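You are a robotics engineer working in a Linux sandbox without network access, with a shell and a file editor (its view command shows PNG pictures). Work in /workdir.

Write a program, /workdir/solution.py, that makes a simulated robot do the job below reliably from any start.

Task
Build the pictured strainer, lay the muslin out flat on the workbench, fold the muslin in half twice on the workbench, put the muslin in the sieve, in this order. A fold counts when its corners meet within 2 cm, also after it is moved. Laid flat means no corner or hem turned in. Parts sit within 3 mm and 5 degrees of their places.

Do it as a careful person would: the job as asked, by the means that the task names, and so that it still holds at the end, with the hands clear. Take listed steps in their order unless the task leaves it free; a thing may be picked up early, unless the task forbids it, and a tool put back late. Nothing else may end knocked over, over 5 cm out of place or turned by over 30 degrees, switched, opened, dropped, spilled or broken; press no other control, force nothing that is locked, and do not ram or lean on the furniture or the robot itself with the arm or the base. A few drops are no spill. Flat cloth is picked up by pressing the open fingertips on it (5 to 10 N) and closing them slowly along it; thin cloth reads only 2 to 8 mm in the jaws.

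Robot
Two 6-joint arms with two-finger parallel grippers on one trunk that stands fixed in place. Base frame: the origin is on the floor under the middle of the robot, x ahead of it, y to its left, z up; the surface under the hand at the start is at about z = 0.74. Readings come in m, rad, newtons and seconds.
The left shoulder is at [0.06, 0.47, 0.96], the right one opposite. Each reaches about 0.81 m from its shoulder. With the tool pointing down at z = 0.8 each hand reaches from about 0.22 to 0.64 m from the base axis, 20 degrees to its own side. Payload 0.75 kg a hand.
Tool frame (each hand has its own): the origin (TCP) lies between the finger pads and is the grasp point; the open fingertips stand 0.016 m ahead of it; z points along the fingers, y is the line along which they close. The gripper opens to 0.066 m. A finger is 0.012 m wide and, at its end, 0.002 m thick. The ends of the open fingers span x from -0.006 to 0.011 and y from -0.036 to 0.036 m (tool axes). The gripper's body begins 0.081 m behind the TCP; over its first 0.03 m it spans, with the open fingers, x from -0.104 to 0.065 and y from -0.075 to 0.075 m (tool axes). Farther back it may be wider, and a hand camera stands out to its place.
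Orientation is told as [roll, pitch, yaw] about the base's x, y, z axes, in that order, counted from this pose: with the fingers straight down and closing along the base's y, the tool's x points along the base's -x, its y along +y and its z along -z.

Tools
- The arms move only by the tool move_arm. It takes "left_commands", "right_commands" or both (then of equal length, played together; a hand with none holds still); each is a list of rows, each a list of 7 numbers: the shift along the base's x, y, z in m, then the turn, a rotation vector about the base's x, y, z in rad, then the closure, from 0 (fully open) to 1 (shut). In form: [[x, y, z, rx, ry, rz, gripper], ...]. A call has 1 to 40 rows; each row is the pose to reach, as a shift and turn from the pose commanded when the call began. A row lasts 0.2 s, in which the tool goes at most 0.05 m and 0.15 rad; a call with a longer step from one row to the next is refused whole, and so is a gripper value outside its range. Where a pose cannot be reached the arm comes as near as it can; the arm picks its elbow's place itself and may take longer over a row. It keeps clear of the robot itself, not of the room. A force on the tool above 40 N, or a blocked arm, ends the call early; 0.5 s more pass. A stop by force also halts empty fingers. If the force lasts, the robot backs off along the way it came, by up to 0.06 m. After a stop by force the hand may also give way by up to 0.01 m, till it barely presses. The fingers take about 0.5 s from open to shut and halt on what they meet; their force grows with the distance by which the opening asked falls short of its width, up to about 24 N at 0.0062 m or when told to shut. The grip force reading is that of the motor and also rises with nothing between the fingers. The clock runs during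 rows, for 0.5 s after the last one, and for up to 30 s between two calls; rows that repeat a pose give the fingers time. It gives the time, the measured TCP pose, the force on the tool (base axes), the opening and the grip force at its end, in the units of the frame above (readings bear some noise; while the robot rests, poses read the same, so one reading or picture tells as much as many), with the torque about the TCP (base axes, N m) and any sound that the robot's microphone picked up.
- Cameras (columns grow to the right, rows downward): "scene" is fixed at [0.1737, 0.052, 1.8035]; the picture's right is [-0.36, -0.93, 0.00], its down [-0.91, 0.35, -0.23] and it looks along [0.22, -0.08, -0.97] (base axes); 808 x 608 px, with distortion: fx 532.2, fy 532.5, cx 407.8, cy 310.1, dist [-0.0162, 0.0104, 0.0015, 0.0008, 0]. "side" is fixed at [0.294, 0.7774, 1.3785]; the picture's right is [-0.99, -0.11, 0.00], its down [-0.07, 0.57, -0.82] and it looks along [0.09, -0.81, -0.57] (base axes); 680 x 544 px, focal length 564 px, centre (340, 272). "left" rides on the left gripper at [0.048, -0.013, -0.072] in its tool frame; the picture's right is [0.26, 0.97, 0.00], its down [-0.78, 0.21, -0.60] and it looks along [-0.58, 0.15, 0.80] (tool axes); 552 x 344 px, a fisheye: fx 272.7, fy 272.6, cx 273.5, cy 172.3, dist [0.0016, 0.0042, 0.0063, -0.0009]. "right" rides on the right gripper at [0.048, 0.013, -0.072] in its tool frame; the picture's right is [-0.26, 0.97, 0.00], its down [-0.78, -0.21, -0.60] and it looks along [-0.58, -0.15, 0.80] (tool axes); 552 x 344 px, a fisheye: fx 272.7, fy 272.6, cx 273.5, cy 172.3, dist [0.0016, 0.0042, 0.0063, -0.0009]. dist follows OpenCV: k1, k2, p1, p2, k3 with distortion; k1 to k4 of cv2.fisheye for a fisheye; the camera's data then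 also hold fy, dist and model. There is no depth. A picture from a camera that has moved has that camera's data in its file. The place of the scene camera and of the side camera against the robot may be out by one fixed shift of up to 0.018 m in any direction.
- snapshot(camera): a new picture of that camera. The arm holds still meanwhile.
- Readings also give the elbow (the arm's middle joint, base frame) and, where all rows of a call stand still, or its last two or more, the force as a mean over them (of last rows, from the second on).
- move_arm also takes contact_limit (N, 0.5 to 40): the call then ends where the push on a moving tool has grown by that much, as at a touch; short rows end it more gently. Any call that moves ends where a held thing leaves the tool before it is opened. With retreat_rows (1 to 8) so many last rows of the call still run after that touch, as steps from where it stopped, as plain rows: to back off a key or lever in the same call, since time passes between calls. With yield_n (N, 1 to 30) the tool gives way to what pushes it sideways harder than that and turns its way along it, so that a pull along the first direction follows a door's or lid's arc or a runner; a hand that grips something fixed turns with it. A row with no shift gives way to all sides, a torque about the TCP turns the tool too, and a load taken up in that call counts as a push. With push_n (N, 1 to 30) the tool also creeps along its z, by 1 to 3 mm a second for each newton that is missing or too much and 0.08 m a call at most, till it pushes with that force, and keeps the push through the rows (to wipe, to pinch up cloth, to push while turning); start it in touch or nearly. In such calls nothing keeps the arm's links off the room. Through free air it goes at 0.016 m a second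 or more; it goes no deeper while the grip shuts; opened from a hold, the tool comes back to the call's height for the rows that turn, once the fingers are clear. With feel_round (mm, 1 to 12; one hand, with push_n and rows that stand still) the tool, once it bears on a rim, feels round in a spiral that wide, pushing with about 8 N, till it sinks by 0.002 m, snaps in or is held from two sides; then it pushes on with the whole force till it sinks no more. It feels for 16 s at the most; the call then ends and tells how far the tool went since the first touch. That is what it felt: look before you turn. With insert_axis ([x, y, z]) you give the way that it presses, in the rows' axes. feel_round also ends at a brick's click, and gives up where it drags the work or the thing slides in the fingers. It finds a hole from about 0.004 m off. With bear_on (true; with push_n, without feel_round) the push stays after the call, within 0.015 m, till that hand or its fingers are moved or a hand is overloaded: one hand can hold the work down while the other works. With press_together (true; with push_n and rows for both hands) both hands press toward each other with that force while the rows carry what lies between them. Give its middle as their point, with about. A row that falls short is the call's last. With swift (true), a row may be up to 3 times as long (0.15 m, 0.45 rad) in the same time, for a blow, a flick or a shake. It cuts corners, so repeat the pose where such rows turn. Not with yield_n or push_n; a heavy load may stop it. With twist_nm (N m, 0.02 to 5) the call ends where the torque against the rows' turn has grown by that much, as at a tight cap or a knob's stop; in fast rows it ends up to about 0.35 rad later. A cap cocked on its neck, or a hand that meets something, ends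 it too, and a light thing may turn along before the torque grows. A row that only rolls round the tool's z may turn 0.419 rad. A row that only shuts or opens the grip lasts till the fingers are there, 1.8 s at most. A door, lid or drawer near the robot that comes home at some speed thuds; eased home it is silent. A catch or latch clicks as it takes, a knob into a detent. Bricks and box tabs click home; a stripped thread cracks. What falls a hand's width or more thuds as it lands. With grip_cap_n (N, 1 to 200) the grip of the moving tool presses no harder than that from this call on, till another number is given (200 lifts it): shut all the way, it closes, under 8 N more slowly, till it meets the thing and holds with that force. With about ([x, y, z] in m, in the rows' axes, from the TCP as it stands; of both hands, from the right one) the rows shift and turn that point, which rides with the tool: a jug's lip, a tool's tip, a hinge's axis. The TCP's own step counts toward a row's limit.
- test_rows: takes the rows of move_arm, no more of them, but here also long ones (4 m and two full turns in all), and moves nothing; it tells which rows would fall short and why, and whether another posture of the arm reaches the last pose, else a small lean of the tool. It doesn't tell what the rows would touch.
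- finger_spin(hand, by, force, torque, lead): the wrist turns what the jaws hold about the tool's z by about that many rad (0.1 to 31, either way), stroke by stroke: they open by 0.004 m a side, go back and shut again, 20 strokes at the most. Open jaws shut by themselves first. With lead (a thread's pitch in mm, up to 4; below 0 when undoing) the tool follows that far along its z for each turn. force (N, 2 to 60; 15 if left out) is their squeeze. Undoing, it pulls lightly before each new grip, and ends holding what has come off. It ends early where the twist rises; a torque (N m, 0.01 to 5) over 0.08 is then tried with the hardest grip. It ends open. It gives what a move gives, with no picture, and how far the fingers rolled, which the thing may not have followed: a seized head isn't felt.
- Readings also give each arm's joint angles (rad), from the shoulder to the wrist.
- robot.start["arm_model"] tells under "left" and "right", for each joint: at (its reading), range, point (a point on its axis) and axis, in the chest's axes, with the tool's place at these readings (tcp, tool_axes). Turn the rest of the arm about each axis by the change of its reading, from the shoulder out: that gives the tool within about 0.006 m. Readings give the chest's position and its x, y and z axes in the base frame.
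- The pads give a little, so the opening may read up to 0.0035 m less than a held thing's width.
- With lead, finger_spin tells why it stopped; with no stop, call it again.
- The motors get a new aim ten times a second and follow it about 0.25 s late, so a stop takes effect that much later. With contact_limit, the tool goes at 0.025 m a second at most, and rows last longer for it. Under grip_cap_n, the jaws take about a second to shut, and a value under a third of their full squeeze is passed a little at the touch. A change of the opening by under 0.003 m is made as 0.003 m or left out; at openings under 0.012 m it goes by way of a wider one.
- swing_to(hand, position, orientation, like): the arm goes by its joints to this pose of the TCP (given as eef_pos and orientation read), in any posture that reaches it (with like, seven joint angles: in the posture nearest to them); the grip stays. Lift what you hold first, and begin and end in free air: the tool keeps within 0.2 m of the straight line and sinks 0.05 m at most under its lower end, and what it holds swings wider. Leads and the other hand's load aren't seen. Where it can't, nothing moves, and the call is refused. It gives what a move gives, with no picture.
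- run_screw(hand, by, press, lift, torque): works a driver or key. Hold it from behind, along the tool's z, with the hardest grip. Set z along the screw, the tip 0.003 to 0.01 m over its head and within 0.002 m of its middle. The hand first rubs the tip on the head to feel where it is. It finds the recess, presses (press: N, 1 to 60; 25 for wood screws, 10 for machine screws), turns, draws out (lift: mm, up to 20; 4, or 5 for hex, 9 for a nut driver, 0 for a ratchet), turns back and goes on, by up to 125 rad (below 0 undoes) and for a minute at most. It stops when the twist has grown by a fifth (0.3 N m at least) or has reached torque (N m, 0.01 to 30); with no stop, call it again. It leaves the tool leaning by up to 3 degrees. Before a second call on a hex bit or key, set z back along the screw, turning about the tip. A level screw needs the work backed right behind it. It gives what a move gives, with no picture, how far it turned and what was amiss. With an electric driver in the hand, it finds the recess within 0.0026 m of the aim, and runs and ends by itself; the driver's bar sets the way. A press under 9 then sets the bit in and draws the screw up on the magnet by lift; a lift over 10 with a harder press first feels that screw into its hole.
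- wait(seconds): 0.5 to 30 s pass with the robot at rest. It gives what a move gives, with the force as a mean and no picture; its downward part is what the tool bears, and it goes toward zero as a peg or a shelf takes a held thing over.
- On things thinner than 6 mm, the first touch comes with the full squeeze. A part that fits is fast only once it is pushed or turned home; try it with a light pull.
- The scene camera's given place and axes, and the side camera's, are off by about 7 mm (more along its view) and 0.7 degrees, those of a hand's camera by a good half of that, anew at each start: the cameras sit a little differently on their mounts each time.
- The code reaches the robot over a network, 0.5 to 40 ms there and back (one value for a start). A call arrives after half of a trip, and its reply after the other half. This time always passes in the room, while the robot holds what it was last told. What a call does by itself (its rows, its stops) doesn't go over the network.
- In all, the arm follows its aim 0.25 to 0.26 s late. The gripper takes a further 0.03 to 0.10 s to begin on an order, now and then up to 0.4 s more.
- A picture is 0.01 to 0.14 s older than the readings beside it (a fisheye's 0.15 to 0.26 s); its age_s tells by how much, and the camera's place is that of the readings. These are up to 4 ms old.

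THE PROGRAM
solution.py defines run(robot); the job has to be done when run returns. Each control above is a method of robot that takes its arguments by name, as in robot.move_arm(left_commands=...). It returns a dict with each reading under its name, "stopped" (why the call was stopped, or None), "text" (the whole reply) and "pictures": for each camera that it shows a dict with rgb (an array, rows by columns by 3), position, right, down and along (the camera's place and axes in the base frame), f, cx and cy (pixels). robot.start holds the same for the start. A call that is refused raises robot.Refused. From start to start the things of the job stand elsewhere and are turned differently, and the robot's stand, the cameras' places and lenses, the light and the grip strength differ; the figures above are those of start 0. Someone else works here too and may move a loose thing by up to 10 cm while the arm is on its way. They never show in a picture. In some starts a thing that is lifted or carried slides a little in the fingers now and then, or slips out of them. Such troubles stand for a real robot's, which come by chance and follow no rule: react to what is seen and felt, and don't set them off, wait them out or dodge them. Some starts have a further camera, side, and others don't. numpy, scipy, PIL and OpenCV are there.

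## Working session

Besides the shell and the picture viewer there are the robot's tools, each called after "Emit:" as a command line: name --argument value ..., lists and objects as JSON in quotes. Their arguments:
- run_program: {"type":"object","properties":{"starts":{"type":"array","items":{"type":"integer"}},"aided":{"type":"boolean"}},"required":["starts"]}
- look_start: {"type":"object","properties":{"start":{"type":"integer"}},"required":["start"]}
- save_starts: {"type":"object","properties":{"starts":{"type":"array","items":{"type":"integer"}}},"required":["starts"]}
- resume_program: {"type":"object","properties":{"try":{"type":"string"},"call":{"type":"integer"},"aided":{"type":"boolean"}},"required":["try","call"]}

Start 0 reads:
clock: 0.0
left_eef_pos: [0.3414, 0.0942, 1.0288]
left_orientation: [0.009, 0.009, -0.002]
left_force: [0.2, 1.2, -0.2]
left_wrist_torque: [0.05, 0.04, -0.03]
left_width: 0.0659
left_gripper_force: 0.1
left_joint angles: [0.927, 0.403, 0.0, 1.115, 0.002, 1.637, 0.925]
left_elbow: [0.163, 0.332, 1.2128]
right_eef_pos: [0.3477, -0.2329, 1.0049]
right_orientation: [-0.007, 0.007, 0.0]
right_force: [0.3, 0.7, 0.4]
right_wrist_torque: [-0.01, 0.01, 0.01]
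right_width: 0.0659
right_gripper_force: 0.1
right_joint angles: [0.689, 0.066, 0.0, 1.676, 0.0, 1.41, 0.689]
right_elbow: [0.1212, -0.42, 1.255]
chest position: [0.0, -0.0, 0.96]
chest axes: [[1.0, -0.0001, 0.0], [0.0001, 1.0, 0.0], [0.0, 0.0, 1.0]]
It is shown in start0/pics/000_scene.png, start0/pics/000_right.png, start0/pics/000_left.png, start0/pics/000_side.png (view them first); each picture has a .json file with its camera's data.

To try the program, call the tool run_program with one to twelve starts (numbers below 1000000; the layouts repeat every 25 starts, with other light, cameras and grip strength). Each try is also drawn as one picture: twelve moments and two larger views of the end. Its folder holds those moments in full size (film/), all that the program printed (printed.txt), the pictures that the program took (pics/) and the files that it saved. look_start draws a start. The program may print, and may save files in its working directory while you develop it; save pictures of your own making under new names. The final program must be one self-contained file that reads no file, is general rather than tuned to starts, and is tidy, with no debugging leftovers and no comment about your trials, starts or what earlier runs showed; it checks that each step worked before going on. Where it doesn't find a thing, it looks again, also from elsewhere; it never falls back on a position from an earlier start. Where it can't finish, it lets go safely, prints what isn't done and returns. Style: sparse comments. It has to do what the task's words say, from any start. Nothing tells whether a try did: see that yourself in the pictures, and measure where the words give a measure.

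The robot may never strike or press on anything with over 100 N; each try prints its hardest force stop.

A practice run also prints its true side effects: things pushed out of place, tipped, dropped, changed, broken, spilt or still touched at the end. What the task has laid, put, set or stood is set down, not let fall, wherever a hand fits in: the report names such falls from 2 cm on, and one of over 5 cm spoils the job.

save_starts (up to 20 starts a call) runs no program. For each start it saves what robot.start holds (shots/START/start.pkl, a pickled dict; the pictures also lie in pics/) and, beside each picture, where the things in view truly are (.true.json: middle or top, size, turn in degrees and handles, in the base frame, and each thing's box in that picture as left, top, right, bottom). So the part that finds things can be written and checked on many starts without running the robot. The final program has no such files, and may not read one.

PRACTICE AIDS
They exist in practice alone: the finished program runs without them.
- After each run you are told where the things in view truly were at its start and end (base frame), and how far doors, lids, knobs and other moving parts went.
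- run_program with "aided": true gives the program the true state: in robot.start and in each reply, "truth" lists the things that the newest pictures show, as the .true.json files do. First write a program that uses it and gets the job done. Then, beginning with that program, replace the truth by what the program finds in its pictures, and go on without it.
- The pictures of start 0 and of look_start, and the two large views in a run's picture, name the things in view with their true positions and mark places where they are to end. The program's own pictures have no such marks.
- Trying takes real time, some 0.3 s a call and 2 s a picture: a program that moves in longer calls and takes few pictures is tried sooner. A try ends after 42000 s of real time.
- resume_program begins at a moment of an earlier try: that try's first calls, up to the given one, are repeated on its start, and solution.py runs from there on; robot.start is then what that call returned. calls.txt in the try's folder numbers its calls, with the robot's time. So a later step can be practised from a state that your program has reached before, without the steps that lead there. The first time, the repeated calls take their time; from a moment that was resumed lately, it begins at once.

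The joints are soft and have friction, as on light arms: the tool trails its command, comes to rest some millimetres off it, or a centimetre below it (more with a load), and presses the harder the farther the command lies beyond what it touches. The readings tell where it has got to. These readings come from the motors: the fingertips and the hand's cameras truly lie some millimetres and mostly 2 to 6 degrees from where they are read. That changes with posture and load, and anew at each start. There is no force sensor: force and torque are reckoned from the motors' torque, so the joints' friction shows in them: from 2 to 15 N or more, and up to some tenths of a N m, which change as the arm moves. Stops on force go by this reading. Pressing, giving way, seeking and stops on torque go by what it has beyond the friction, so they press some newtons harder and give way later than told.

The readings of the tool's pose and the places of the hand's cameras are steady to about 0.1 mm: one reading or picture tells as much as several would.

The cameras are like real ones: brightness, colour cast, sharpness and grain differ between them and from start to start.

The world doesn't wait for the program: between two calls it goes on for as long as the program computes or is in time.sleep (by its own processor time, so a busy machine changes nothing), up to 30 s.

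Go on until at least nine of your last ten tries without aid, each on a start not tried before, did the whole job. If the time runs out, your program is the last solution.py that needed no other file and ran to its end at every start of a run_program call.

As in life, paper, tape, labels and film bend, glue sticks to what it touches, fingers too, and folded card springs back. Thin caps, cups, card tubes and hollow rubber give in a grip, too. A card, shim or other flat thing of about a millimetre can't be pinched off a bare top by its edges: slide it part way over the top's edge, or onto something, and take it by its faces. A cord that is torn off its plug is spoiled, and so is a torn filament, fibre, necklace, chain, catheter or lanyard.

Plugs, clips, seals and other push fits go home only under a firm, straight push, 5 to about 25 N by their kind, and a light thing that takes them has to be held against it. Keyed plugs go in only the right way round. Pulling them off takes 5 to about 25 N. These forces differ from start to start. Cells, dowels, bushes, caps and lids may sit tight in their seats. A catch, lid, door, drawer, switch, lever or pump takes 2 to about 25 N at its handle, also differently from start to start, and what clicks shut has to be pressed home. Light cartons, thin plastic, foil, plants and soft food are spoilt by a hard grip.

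```bash
cd /workdir; ls -laR . | head -50; for f in start0/pics/*.json; do echo $f; cat $f; echo; done; nproc; free -g; python3 --version; pip list 2>/dev/null
```

```text
.:
total 16
drwxr-xr-x  4 agent agent 4096 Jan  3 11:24 .
drwxr-xr-x 22 root  root  4096 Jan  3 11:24 ..
drwxr-xr-x  2 agent agent 4096 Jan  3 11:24 pics
drwxr-xr-x  3 agent agent 4096 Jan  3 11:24 start0

./pics:
total 8
drwxr-xr-x 2 agent agent 4096 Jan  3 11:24 .
drwxr-xr-x 4 agent agent 4096 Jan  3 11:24 ..

./start0:
total 12
drwxr-xr-x 3 agent agent 4096 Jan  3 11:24 .
drwxr-xr-x 4 agent agent 4096 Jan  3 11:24 ..
drwxr-xr-x 2 agent agent 4096 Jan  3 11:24 pics

./start0/pics:
total 1772
drwxr-xr-x 2 agent agent   4096 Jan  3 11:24 .
drwxr-xr-x 3 agent agent   4096 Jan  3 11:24 ..
-rw-r--r-- 1 agent agent    273 Jan  1  1970 000_left.json
-rw-r--r-- 1 agent agent 271226 Jan  1  1970 000_left.png
-rw-r--r-- 1 agent agent    274 Jan  1  1970 000_right.json
-rw-r--r-- 1 agent agent 251370 Jan  1  1970 000_right.png
-rw-r--r-- 1 agent agent    274 Jan  1  1970 000_scene.json
-rw-r--r-- 1 agent agent 760860 Jan  1  1970 000_scene.png
-rw-r--r-- 1 agent agent    197 Jan  1  1970 000_side.json
-rw-r--r-- 1 agent agent 499224 Jan  1  1970 000_side.png
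start0/pics/000_left.json
{"position": [0.2944, 0.0817, 1.1025], "right": [-0.2541, 0.9671, 0.0103], "down": [0.782, 0.1991, 0.5906], "along": [0.5692, 0.1582, -0.8069], "f": 272.7, "cx": 273.5, "cy": 172.3, "fy": 272.6, "dist": [0.0016, 0.0042, 0.0063, -0.0009], "model": "fisheye", "age_s": 0.215}
start0/pics/000_right.json
{"position": [0.2997, -0.2188, 1.0769], "right": [0.2569, 0.9664, -0.0086], "down": [0.78, -0.2021, 0.5922], "along": [0.5706, -0.1589, -0.8057], "f": 272.7, "cx": 273.5, "cy": 172.3, "fy": 272.6, "dist": [0.0016, 0.0042, 0.0063, -0.0009], "model": "fisheye", "age_s": 0.16}
start0/pics/000_scene.json
{"position": [0.1737, 0.052, 1.8035], "right": [-0.3629, -0.9318, 0.0], "down": [-0.9065, 0.353, -0.2316], "along": [0.2158, -0.084, -0.9728], "f": 532.2, "cx": 407.8, "cy": 310.1, "fy": 532.5, "dist": [-0.0162, 0.0104, 0.0015, 0.0008, 0], "model": "radial", "age_s": 0.044}
start0/pics/000_side.json
{"position": [0.294, 0.7774, 1.3785], "right": [-0.9934, -0.1145, 0.0], "down": [-0.0659, 0.5712, -0.8181], "along": [0.0937, -0.8128, -0.575], "f": 564.4, "cx": 340.0, "cy": 272.0, "age_s": 0.033}
2
               total        used        free      shared  buff/cache   available
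Mem:               3           0           3           0           0           3
Swap:              0           0           0
Python 3.13.15
```

View /workdir/start0/pics/000_scene.png

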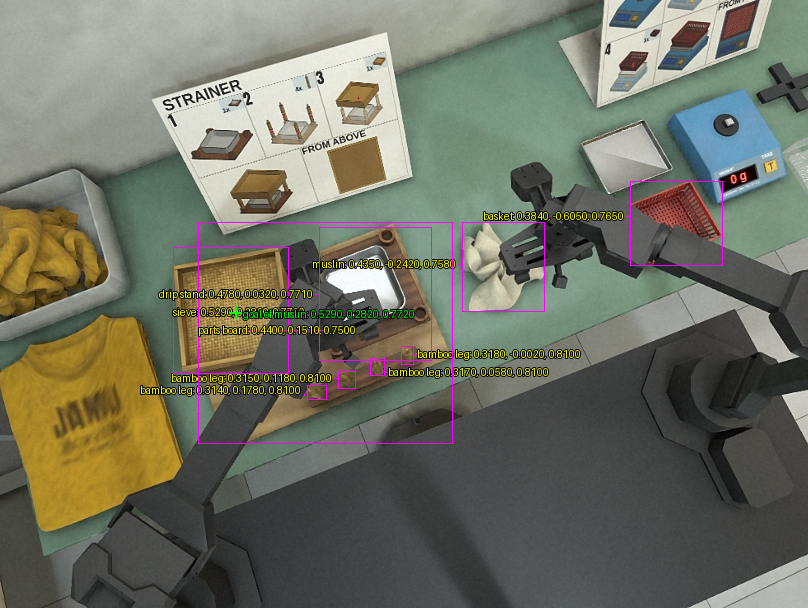

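View /workdir/start0/pics/000_right.png

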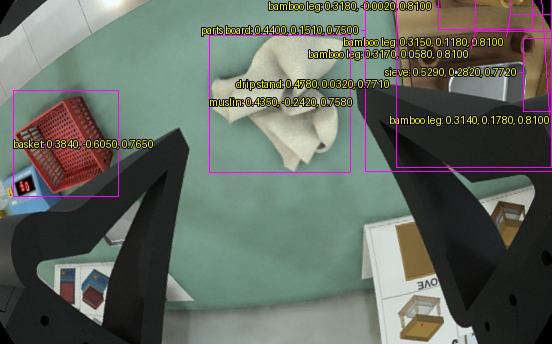

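View /workdir/start0/pics/000_left.png

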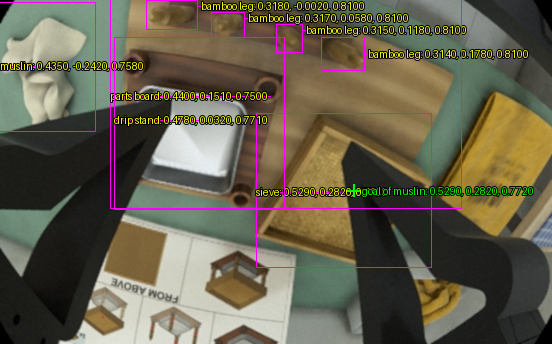

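View /workdir/start0/pics/000_side.png

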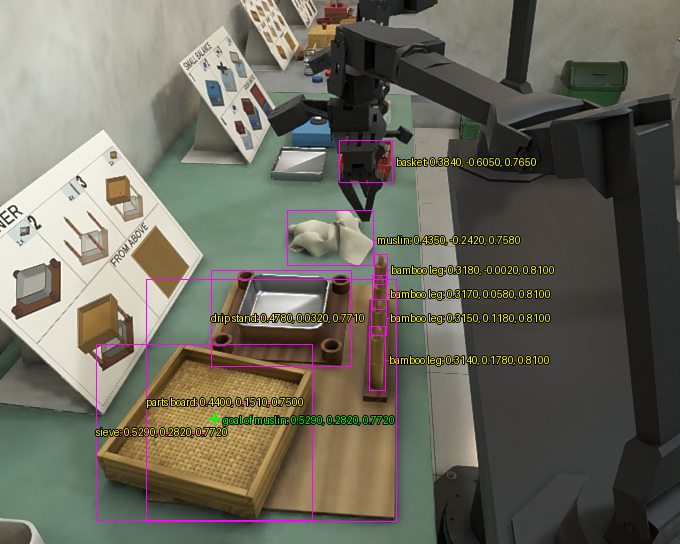

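Emit:
save_starts --starts '[0,1,2,3,4,5,6,7,8,9,10,11,12,13,14,15,16,17,18,19]'

```text
shots/0: start.pkl, pics/000_scene.true.json, pics/000_right.true.json, pics/000_left.true.json, pics/000_side.true.json
shots/1: start.pkl, pics/000_scene.true.json, pics/000_right.true.json, pics/000_left.true.json, pics/000_side.true.json
shots/2: start.pkl, pics/000_scene.true.json, pics/000_right.true.json, pics/000_left.true.json, pics/000_side.true.json
shots/3: start.pkl, pics/000_scene.true.json, pics/000_right.true.json, pics/000_left.true.json, pics/000_side.true.json
shots/4: start.pkl, pics/000_scene.true.json, pics/000_right.true.json, pics/000_left.true.json, pics/000_side.true.json
shots/5: start.pkl, pics/000_scene.true.json, pics/000_right.true.json, pics/000_left.true.json, pics/000_side.true.json
shots/6: start.pkl, pics/000_scene.true.json, pics/000_right.true.json, pics/000_left.true.json, pics/000_side.true.json
shots/7: start.pkl, pics/000_scene.true.json, pics/000_right.true.json, pics/000_left.true.json, pics/000_side.true.json
shots/8: start.pkl, pics/000_scene.true.json, pics/000_right.true.json, pics/000_left.true.json, pics/000_side.true.json
shots/9: start.pkl, pics/000_scene.true.json, pics/000_right.true.json, pics/000_left.true.json, pics/000_side.true.json
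shots/10: start.pkl, pics/000_scene.true.json, pics/000_right.true.json, pics/000_left.true.json, pics/000_side.true.json
shots/11: start.pkl, pics/000_scene.true.json, pics/000_right.true.json, pics/000_left.true.json, pics/000_side.true.json
shots/12: start.pkl, pics/000_scene.true.json, pics/000_right.true.json, pics/000_left.true.json, pics/000_side.true.json
shots/13: start.pkl, pics/000_scene.true.json, pics/000_right.true.json, pics/000_left.true.json, pics/000_side.true.json
shots/14: start.pkl, pics/000_scene.true.json, pics/000_right.true.json, pics/000_left.true.json, pics/000_side.true.json
shots/15: start.pkl, pics/000_scene.true.json, pics/000_right.true.json, pics/000_left.true.json, pics/000_side.true.json
shots/16: start.pkl, pics/000_scene.true.json, pics/000_right.true.json, pics/000_left.true.json, pics/000_side.true.json
shots/17: start.pkl, pics/000_scene.true.json, pics/000_right.true.json, pics/000_left.true.json, pics/000_side.true.json
shots/18: start.pkl, pics/000_scene.true.json, pics/000_right.true.json, pics/000_left.true.json, pics/000_side.true.json
shots/19: start.pkl, pics/000_scene.true.json, pics/000_right.true.json, pics/000_left.true.json, pics/000_side.true.json
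```

```bash
cd /workdir; ls shots/0 shots/0/pics; cat shots/0/pics/000_scene.true.json; echo; python3 -c "
import pickle
s=pickle.load(open('shots/0/start.pkl','rb'))
for k,v in s.items():
    if k=='pictures':
        for c,p in v.items(): print(c,{a:(b.shape if hasattr(b,'shape') and a=='rgb' else b) for a,b in p.items()})
    else: print(k,repr(v))
"; python3 -c "
import numpy, scipy, cv2, PIL; print(numpy.__version__, scipy.__version__, cv2.__version__, PIL.__version__)"; python3 -c "import matplotlib"; python3 -c "import mujoco"; python3 -c "import torch"; which gcc g++ cc
```

```text
shots/0:
pics
start.pkl

shots/0/pics:
000_left.json
000_left.png
000_left.true.json
000_right.json
000_right.png
000_right.true.json
000_scene.json
000_scene.png
000_scene.true.json
000_side.json
000_side.png
000_side.true.json
{"time_s": 0.0, "things": [{"name": "bamboo leg", "centre": [0.314, 0.178, 0.81], "size": [0.02, 0.02, 0.125], "yaw": 91.0, "tilt": 0, "foot_top_z": [0.748, 0.873], "box": [307, 385, 326, 399]}, {"name": "bamboo leg", "centre": [0.315, 0.118, 0.81], "size": [0.02, 0.02, 0.125], "yaw": 91.0, "tilt": 0, "foot_top_z": [0.748, 0.873], "box": [338, 371, 355, 388]}, {"name": "bamboo leg", "centre": [0.317, 0.058, 0.81], "size": [0.02, 0.02, 0.125], "yaw": 91.0, "tilt": 0, "foot_top_z": [0.748, 0.873], "box": [370, 358, 384, 375]}, {"name": "bamboo leg", "centre": [0.318, -0.002, 0.81], "size": [0.02, 0.02, 0.125], "yaw": 91.0, "tilt": 0, "foot_top_z": [0.748, 0.873], "box": [401, 346, 413, 364]}, {"name": "sieve", "centre": [0.529, 0.282, 0.772], "size": [0.212, 0.212, 0.048], "yaw": -100.0, "tilt": 0, "foot_top_z": [0.748, 0.796], "box": [173, 247, 288, 373]}, {"name": "muslin", "centre": [0.435, -0.242, 0.758], "corners": [[0.38, -0.327, 0.75], [0.414, -0.341, 0.741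], [0.518, -0.207, 0.741], [0.368, -0.155, 0.742]], "top_z": 0.791, "own_corners": [[0.53, -0.269, 0.742], [0.497, -0.192, 0.741], [0.368, -0.155, 0.742], [0.414, -0.341, 0.741]], "lies_open": 0.26, "box": [462, 222, 544, 311]}, {"name": "workbench", "top": [0.593, -0.23, 0.74], "size": [1.98, 0.688], "yaw": 91.0}, {"name": "sieve", "top": [0.529, 0.282, 0.772], "size": [0.194, 0.194], "yaw": 80.0}, {"name": "parts board", "centre": [0.44, 0.151, 0.75], "size": [0.47, 0.31, 0.02], "yaw": -89.0, "tilt": 0, "foot_top_z": [0.74, 0.76], "box": [198, 222, 452, 443]}, {"name": "drip stand", "centre": [0.478, 0.032, 0.771], "size": [0.21, 0.21, 0.046], "yaw": -89.0, "tilt": 0, "foot_top_z": [0.748, 0.794], "box": [319, 227, 431, 360]}, {"name": "basket", "centre": [0.384, -0.605, 0.765], "size": [0.16, 0.134, 0.05], "yaw": -89.0, "tilt": 0, "foot_top_z": [0.74, 0.79], "box": [630, 181, 722, 265]}]}
stopped None
text 'clock: 0.0\nleft_eef_pos: [0.3414, 0.0942, 1.0288]\nleft_orientation: [0.009, 0.009, -0.002]\nleft_force: [0.2, 1.2, -0.2]\nleft_wrist_torque: [0.05, 0.04, -0.03]\nleft_width: 0.0659\nleft_gripper_force: 0.1\nleft_joint angles: [0.927, 0.403, 0.0, 1.115, 0.002, 1.637, 0.925]\nleft_elbow: [0.163, 0.332, 1.2128]\nright_eef_pos: [0.3477, -0.2329, 1.0049]\nright_orientation: [-0.007, 0.007, 0.0]\nright_force: [0.3, 0.7, 0.4]\nright_wrist_torque: [-0.01, 0.01, 0.01]\nright_width: 0.0659\nright_gripper_force: 0.1\nright_joint angles: [0.689, 0.066, 0.0, 1.676, 0.0, 1.41, 0.689]\nright_elbow: [0.1212, -0.42, 1.255]\nchest position: [0.0, -0.0, 0.96]\nchest axes: [[1.0, -0.0001, 0.0], [0.0001, 1.0, 0.0], [0.0, 0.0, 1.0]]'
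clock 0.0
left_eef_pos [0.3414, 0.0942, 1.0288]
left_orientation [0.009, 0.009, -0.002]
left_force [0.2, 1.2, -0.2]
left_wrist_torque [0.05, 0.04, -0.03]
left_width 0.0659
left_gripper_force 0.1
left_joint angles [0.927, 0.403, 0.0, 1.115, 0.002, 1.637, 0.925]
left_elbow [0.163, 0.332, 1.2128]
right_eef_pos [0.3477, -0.2329, 1.0049]
right_orientation [-0.007, 0.007, 0.0]
right_force [0.3, 0.7, 0.4]
right_wrist_torque [-0.01, 0.01, 0.01]
right_width 0.0659
right_gripper_force 0.1
right_joint angles [0.689, 0.066, 0.0, 1.676, 0.0, 1.41, 0.689]
right_elbow [0.1212, -0.42, 1.255]
chest position [0.0, -0.0, 0.96]
chest axes [[1.0, -0.0001, 0.0], [0.0001, 1.0, 0.0], [0.0, 0.0, 1.0]]
scene {'position': array([0.1737, 0.052 , 1.8035]), 'right': array([-0.3629, -0.9318,  0.    ]), 'down': array([-0.9065,  0.353 , -0.2316]), 'along': array([ 0.2158, -0.084 , -0.9728]), 'f': 532.2, 'cx': 407.8, 'cy': 310.1, 'fy': 532.5, 'dist': array([-0.0162,  0.0104,  0.0015,  0.0008,  0.    ]), 'model': 'radial', 'age_s': 0.044, 'rgb': (608, 808, 3)}
right {'position': array([ 0.2997, -0.2188,  1.0769]), 'right': array([ 0.2569,  0.9664, -0.0086]), 'down': array([ 0.78  , -0.2021,  0.5922]), 'along': array([ 0.5706, -0.1589, -0.8057]), 'f': 272.7, 'cx': 273.5, 'cy': 172.3, 'fy': 272.6, 'dist': array([ 0.0016,  0.0042,  0.0063, -0.0009]), 'model': 'fisheye', 'age_s': 0.16, 'rgb': (344, 552, 3)}
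left {'position': array([0.2944, 0.0817, 1.1025]), 'right': array([-0.2541,  0.9671,  0.0103]), 'down': array([0.782 , 0.1991, 0.5906]), 'along': array([ 0.5692,  0.1582, -0.8069]), 'f': 272.7, 'cx': 273.5, 'cy': 172.3, 'fy': 272.6, 'dist': array([ 0.0016,  0.0042,  0.0063, -0.0009]), 'model': 'fisheye', 'age_s': 0.215, 'rgb': (344, 552, 3)}
side {'position': array([0.294 , 0.7774, 1.3785]), 'right': array([-0.9934, -0.1145,  0.    ]), 'down': array([-0.0659,  0.5712, -0.8181]), 'along': array([ 0.0937, -0.8128, -0.575 ]), 'f': 564.4, 'cx': 340.0, 'cy': 272.0, 'age_s': 0.033, 'rgb': (544, 680, 3)}
arm_model {'left': {'at': [0.92747, 0.40265, 0.0, 1.11544, 0.00227, 1.63625, 0.92572], 'range': [[-3.05433, 3.05433], [-1.81514, 1.22173], [0.0, 0.0], [0.03491, 3.10669], [-3.05433, 3.05433], [-1.8326, 2.19911], [-3.05433, 3.05433]], 'point': [[0.06, 0.47, -0.0481], [0.06, 0.47, 0.0], [0.06, 0.47, 0.0], [0.1634, 0.3321, 0.2527], [0.2832, 0.1723, 0.2632], [0.3431, 0.0924, 0.2685], [0.3421, 0.0933, 0.1637]], 'axis': [[0.0, 0.0, -1.0], [0.8001, 0.5998, 0.0], [0.0, 0.0, 0.0], [0.8001, 0.5998, 0.0], [-0.599, 0.799, -0.0527], [0.8002, 0.5997, -0.0022], [0.0094, -0.0089, 0.9999]], 'slides': [False, False, False, False, False, False, False], 'tcp': [0.3413, 0.0942, 0.0688], 'tool_axes': [[-1.0, 0.0011, 0.0086], [0.0011, 1.0, 0.0089], [-0.0086, 0.0089, -0.9999]]}, 'right': {'at': [0.68941, 0.06562, 0.0, 1.67552, 0.0, 1.41023, 0.68871], 'range': [[-3.05433, 3.05433], [-1.81514, 1.22173], [0.0, 0.0], [0.03491, 3.10669], [-3.05433, 3.05433], [-1.8326, 2.19911], [-3.05433, 3.05433]], 'point': [[0.06, -0.47, -0.048], [0.06, -0.47, 0.0], [0.06, -0.47, 0.0], [0.121, -0.4197, 0.2955], [0.2731, -0.2943, 0.2616], [0.3492, -0.2317, 0.2446], [0.3484, -0.2323, 0.1399]], 'axis': [[0.0, 0.0, 1.0], [-0.636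, 0.7717, 0.0], [0.0, 0.0, 0.0], [-0.636, 0.7717, 0.0], [0.7605, 0.6268, -0.1695], [-0.636, 0.7717, 0.0], [-0.0076, -0.0062, -1.0]], 'slides': [False, False, False, False, False, False, False], 'tcp': [0.3477, -0.2329, 0.0449], 'tool_axes': [[-1.0, 0.0002, 0.0068], [0.0002, 1.0, -0.0062], [-0.0068, -0.0062, -1.0]]}}
2.3.5 1.16.1 4.12.0 12.3.0Traceback (most recent call last):
  File "<string>", line 1, in <module>
    import matplotlib
ModuleNotFoundError: No module named 'matplotlib'
Traceback (most recent call last):
  File "<string>", line 1, in <module>
    import torch
ModuleNotFoundError: No module named 'torch'
which: no gcc in (/usr/local/sbin:/usr/local/bin:/usr/sbin:/usr/bin:/sbin:/bin)
which: no g++ in (/usr/local/sbin:/usr/local/bin:/usr/sbin:/usr/bin:/sbin:/bin)
which: no cc in (/usr/local/sbin:/usr/local/bin:/usr/sbin:/usr/bin:/sbin:/bin)
```

Emit:
save_starts --starts '[20,21,22,23,24]'

```text
shots/20: start.pkl, pics/000_scene.true.json, pics/000_right.true.json, pics/000_left.true.json, pics/000_side.true.json
shots/21: start.pkl, pics/000_scene.true.json, pics/000_right.true.json, pics/000_left.true.json, pics/000_side.true.json
shots/22: start.pkl, pics/000_scene.true.json, pics/000_right.true.json, pics/000_left.true.json, pics/000_side.true.json
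shots/23: start.pkl, pics/000_scene.true.json, pics/000_right.true.json, pics/000_left.true.json, pics/000_side.true.json
shots/24: start.pkl, pics/000_scene.true.json, pics/000_right.true.json, pics/000_left.true.json, pics/000_side.true.json
```

```bash
cd /workdir; mkdir -p v; cat > sheet.py <<'E'
import sys,cv2,numpy as np
def sheet(files,cols,out,scale=1.0,labels=True):
    ims=[cv2.imread(f) if isinstance(f,str) else f for f in files]
    ims=[cv2.resize(i,None,fx=scale,fy=scale,interpolation=cv2.INTER_AREA if scale<1 else cv2.INTER_CUBIC) for i in ims]
    h=max(i.shape[0] for i in ims);w=max(i.shape[1] for i in ims)
    rows=(len(ims)+cols-1)//cols
    S=np.zeros((rows*h,cols*w,3),np.uint8)
    for k,i in enumerate(ims):
        r,c=divmod(k,cols);S[r*h:r*h+i.shape[0],c*w:c*w+i.shape[1]]=i
        if labels:
            t=(files[k][-28:] if isinstance(files[k],str) else str(k)) if labels is True else str(labels[k])
            cv2.putText(S,t,(c*w+3,r*h+14),0,0.45,(0,0,0),3);cv2.putText(S,t,(c*w+3,r*h+14),0,0.45,(0,255,255),1)
    cv2.imwrite(out,S)
if __name__=='__main__':
    sheet(sys.argv[4:],int(sys.argv[2]),sys.argv[1],float(sys.argv[3]))
E
python3 sheet.py v/a.png 3 0.8 shots/{1,2,3,4,5,6}/pics/000_scene.png; python3 sheet.py v/b.png 3 0.8 shots/{7,8,9,10,11,12}/pics/000_scene.png;  python3 sheet.py v/c.png 4 0.6 shots/{13,14,15,16,17,18,19,20,21,22,23,24}/pics/000_scene.png
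```

```text
(no output)
```

View /workdir/v/a.png

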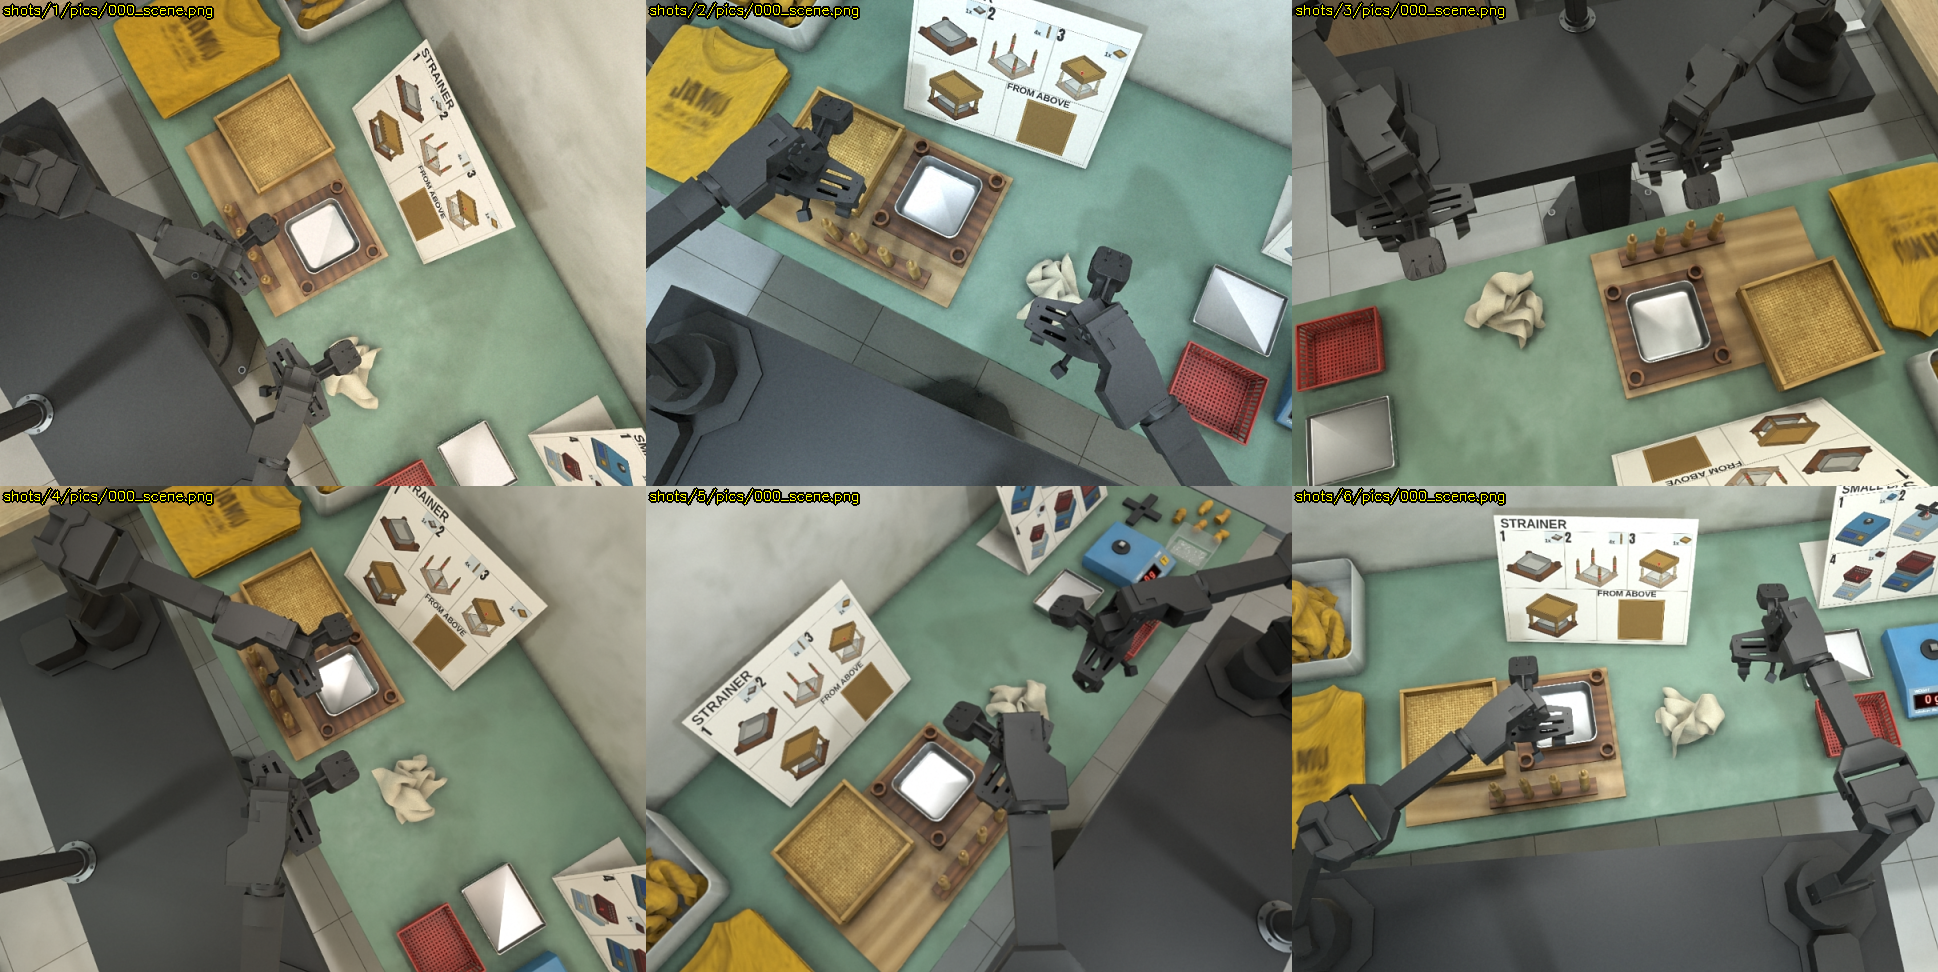

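View /workdir/v/b.png

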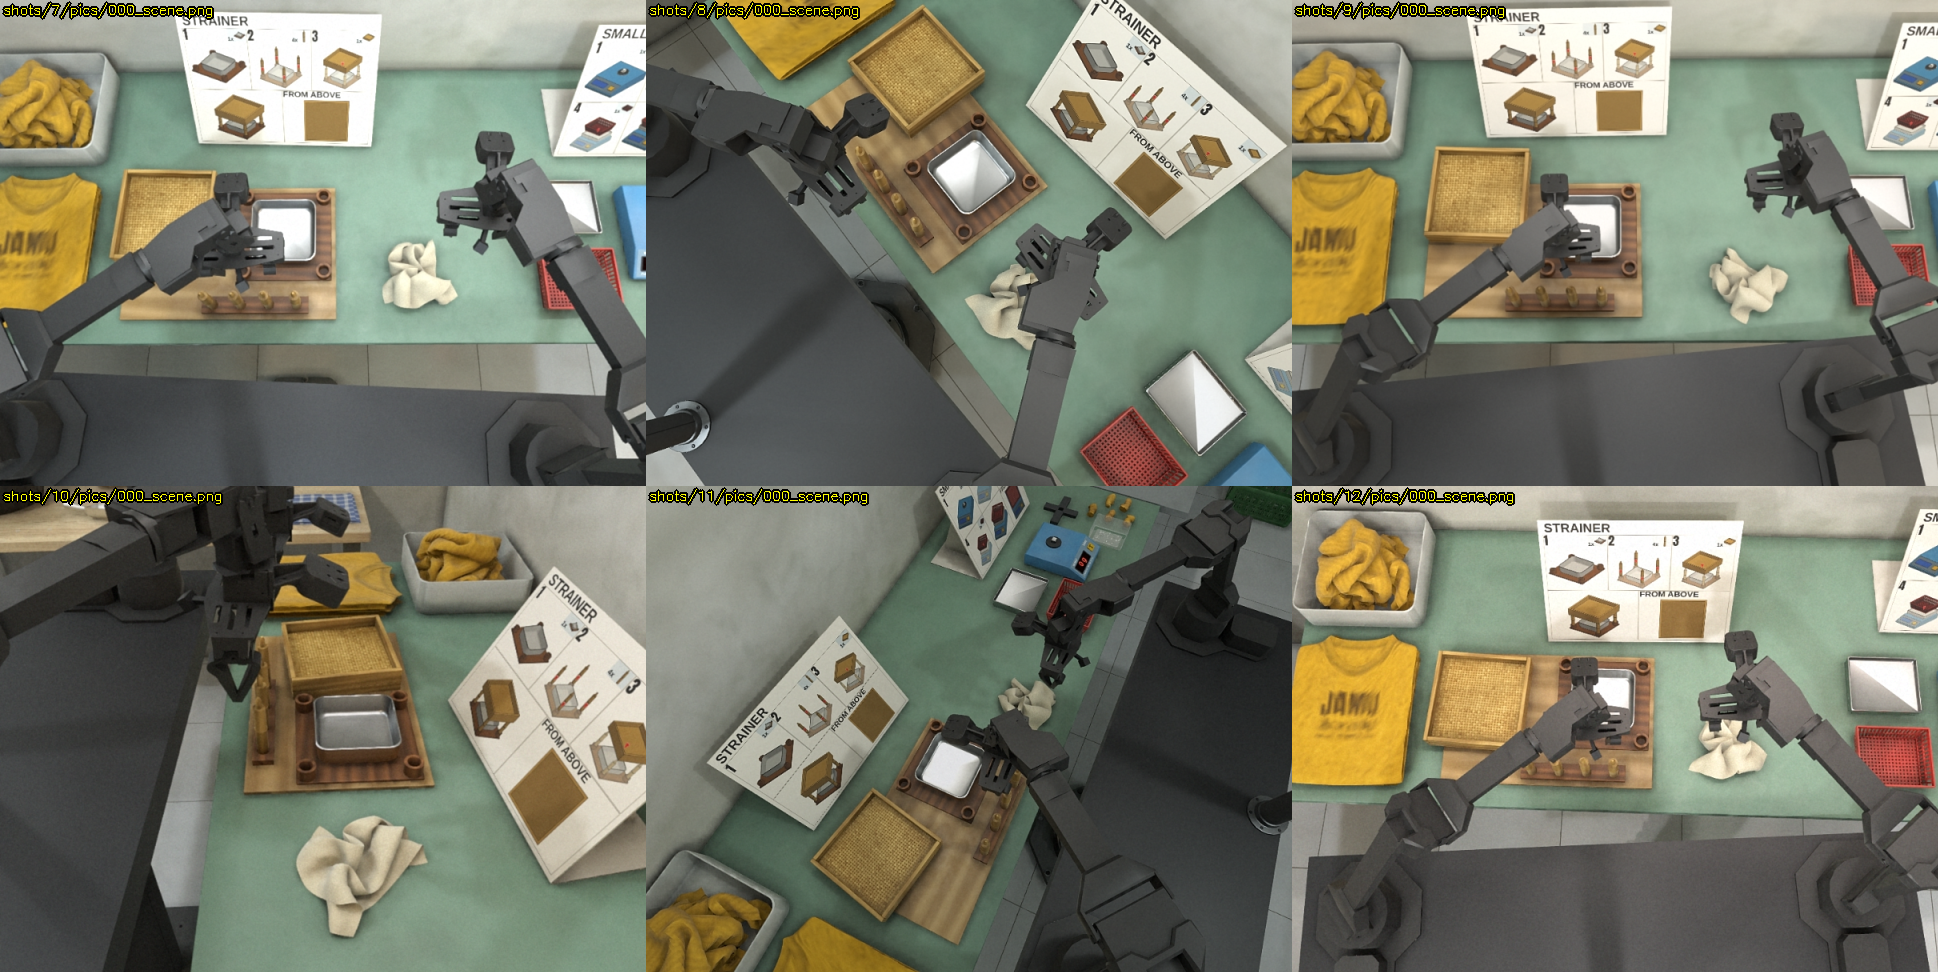

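View /workdir/v/c.png

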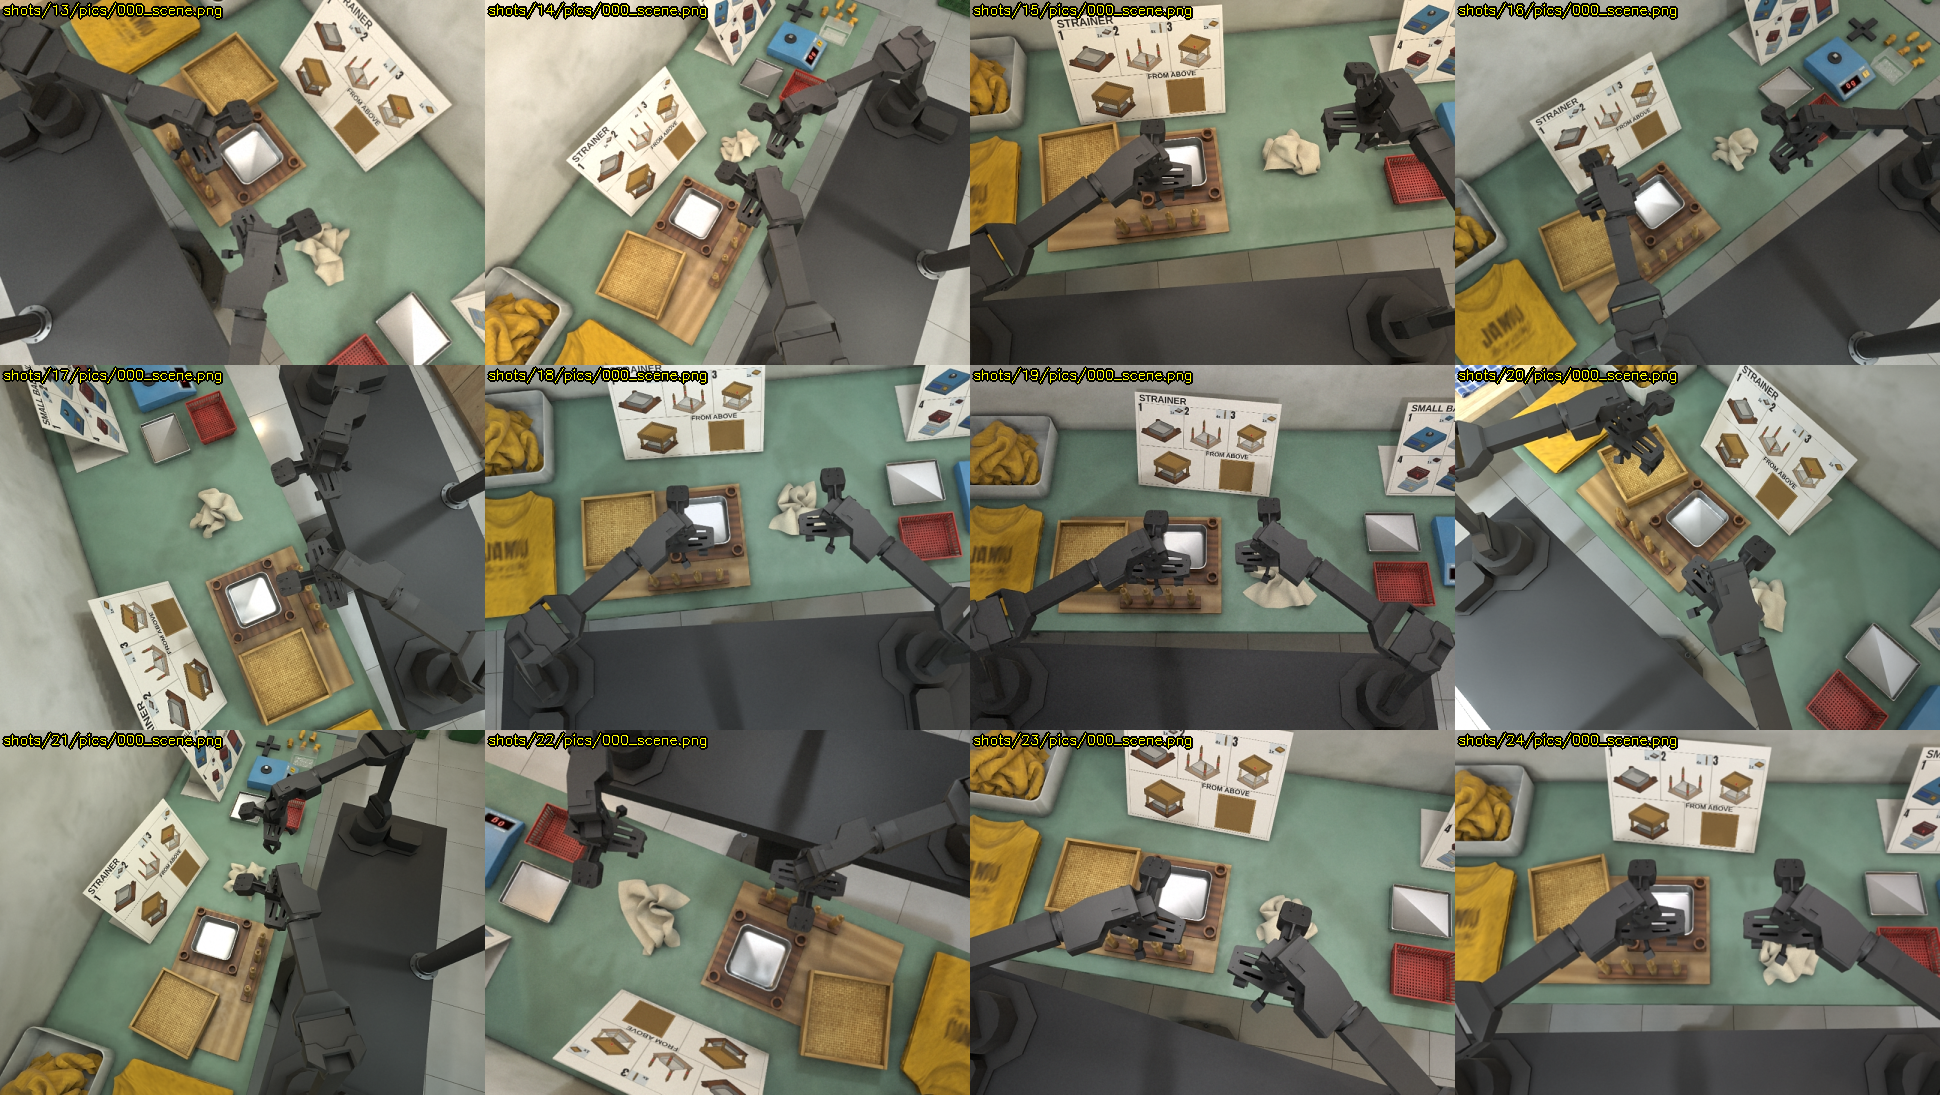

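```bash
cd /workdir; python3 - <<'E'
import cv2
from sheet import sheet
a=cv2.imread('shots/2/pics/000_scene.png')[0:215,315:630]
b=cv2.imread('shots/10/pics/000_scene.png')[140:400,290:570]
c=cv2.imread('shots/0/pics/000_side.png')[240:530,85:410]
sheet([a,b,c],3,'v/a.png',2.0,False)
E
python3 sheet.py v/b.png 4 0.55 shots/{1,2,3,4,5,6,7,8}/pics/000_side.png
```

```text
(no output)
```

View /workdir/v/a.png

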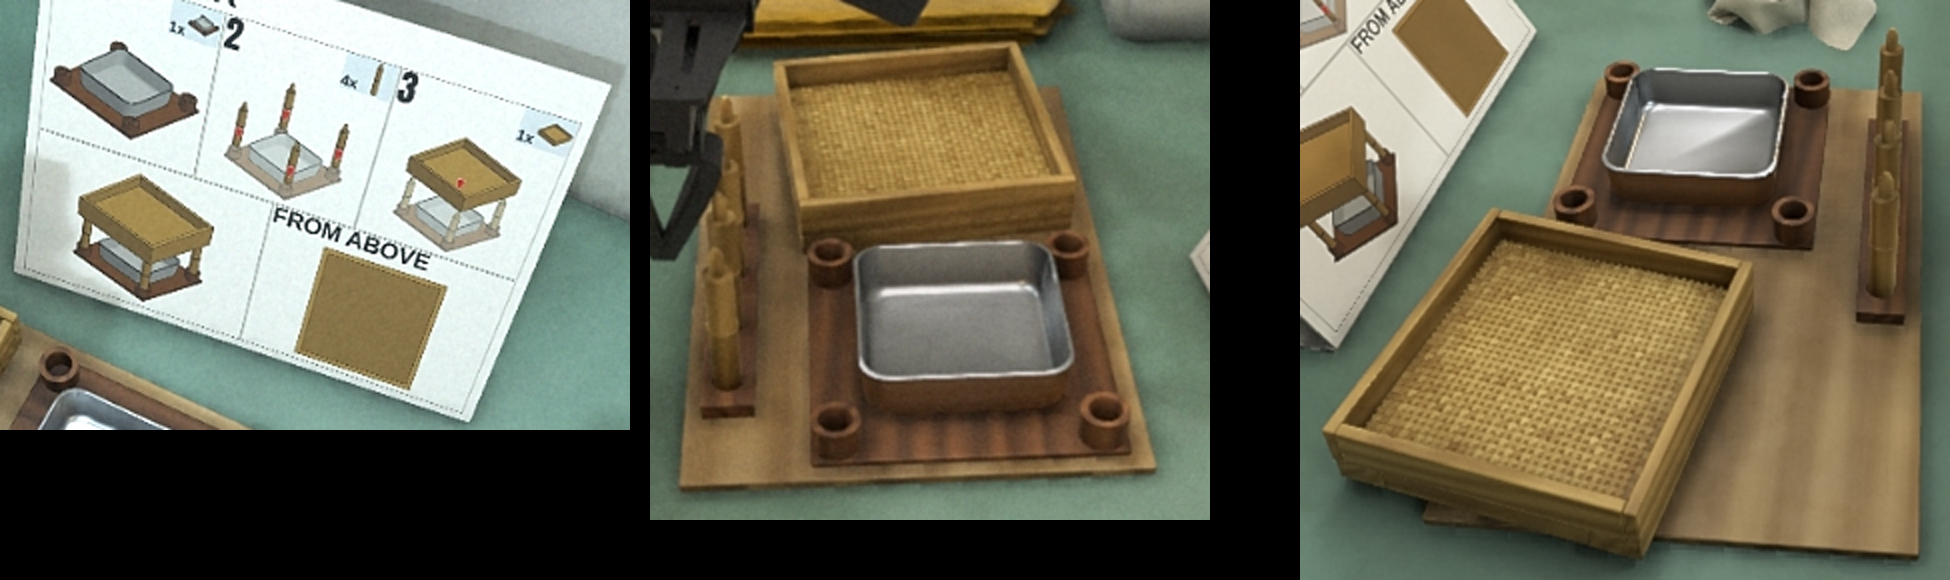

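View /workdir/v/b.png

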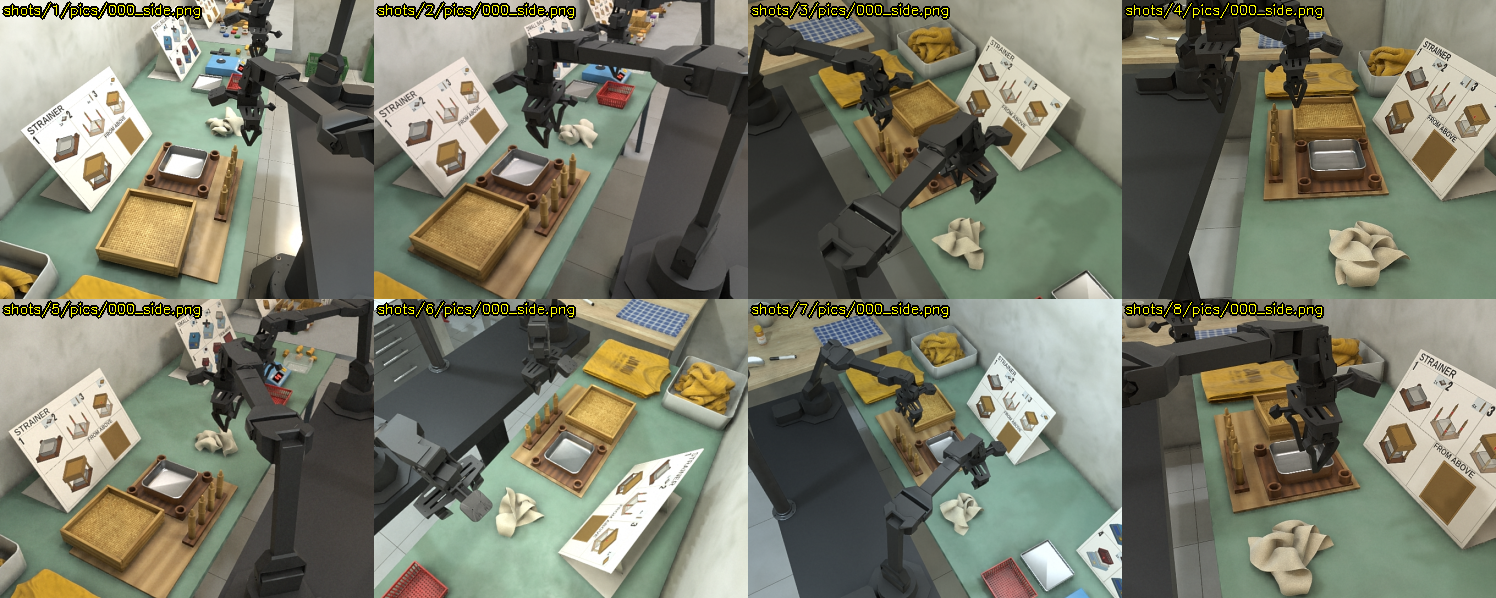

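```bash
cd /workdir; cat > solution.py <<'E'
import numpy as np, time, os, pickle, json
from scipy.spatial.transform import Rotation as Rot
R0=np.diag([-1.,1,-1])
def run(robot):
    print(os.getcwd(), [k for k in dir(robot) if not k.startswith('_')])
    st={'r':robot.start}
    T={t['name']+('' if 'centre' in t else '_top'):t for t in robot.start['truth']} if isinstance(robot.start['truth'],list) else None
    print(robot.start['truth'])
    def pose(h):
        r=st['r'];return np.array(r[h+'_eef_pos']),Rot.from_euler('xyz',r[h+'_orientation']).as_matrix()@R0
    def go(h,p,rpy,g=0,v=0.04):
        p0,Ra=pose(h);Rb=Rot.from_euler('xyz',rpy).as_matrix()@R0
        d=np.array(p)-p0;w=Rot.from_matrix(Rb@Ra.T).as_rotvec()
        n=int(max(1,np.ceil(np.linalg.norm(d)/v),np.ceil(np.linalg.norm(w)/0.12)))
        rows=[[*(d*(i+1)/n),*(w*(i+1)/n),g] for i in range(n)]
        t=time.time()
        r=robot.move_arm(**{h+'_commands':rows});st['r']=r
        print('go',h,np.round(p,4),rpy,'n',n,'->',r[h+'_eef_pos'],r[h+'_orientation'],r[h+'_force'],r['clock'],r['stopped'],list(r.get('pictures',{})),round(time.time()-t,2))
        return r
    def snap(c):
        t=time.time();r=robot.snapshot(camera=c);print('snap',c,r.keys(),round(time.time()-t,2));return r
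    r=go('left',[0.3,0.47,1.1],[0,0,0]);print(r['text']);print(r.keys())
    go('right',[0.3,-0.47,1.1],[0,0,0])
    print(snap('scene')['text'])
    S=np.array(T['drip stand']['centre'])
    go('left',S+[-0.05,0.09,0.25],[0,0,0]);snap('left')
    go('left',S+[-0.085,0.085,0.16],[0,0,0]);snap('left')
    go('left',[0.315,0.178,0.93],[0,0,0]);snap('left')
    go('left',[0.315,0.178,0.90],[0,0,0]);snap('left')
    go('left',[0.315,0.178,0.90],[0,0,0],g=1);snap('left')
    go('left',[0.43,0.28,0.92],[0,0,0]);snap('left')
    go('left',[0.3,0.47,1.1],[0,0,0])
    M=np.array(T['muslin']['centre'])
    go('right',M+[0,0,0.2],[0,0,0]);snap('right')
    go('right',M+[0,0,0.1],[0,0,0]);snap('right')
    go('right',M+[0,0,0.01],[0,0,0],v=0.02)
    r=go('right',M+[0,0,0.01],[0,0,0],g=1);print(r['text']);snap('right')
    r=go('right',M+[-0.03,0,0.32],[0,0,0],g=1);print(r['text']);snap('right');snap('side');print(snap('scene')['truth'])
E
```

```text
(no output)
```

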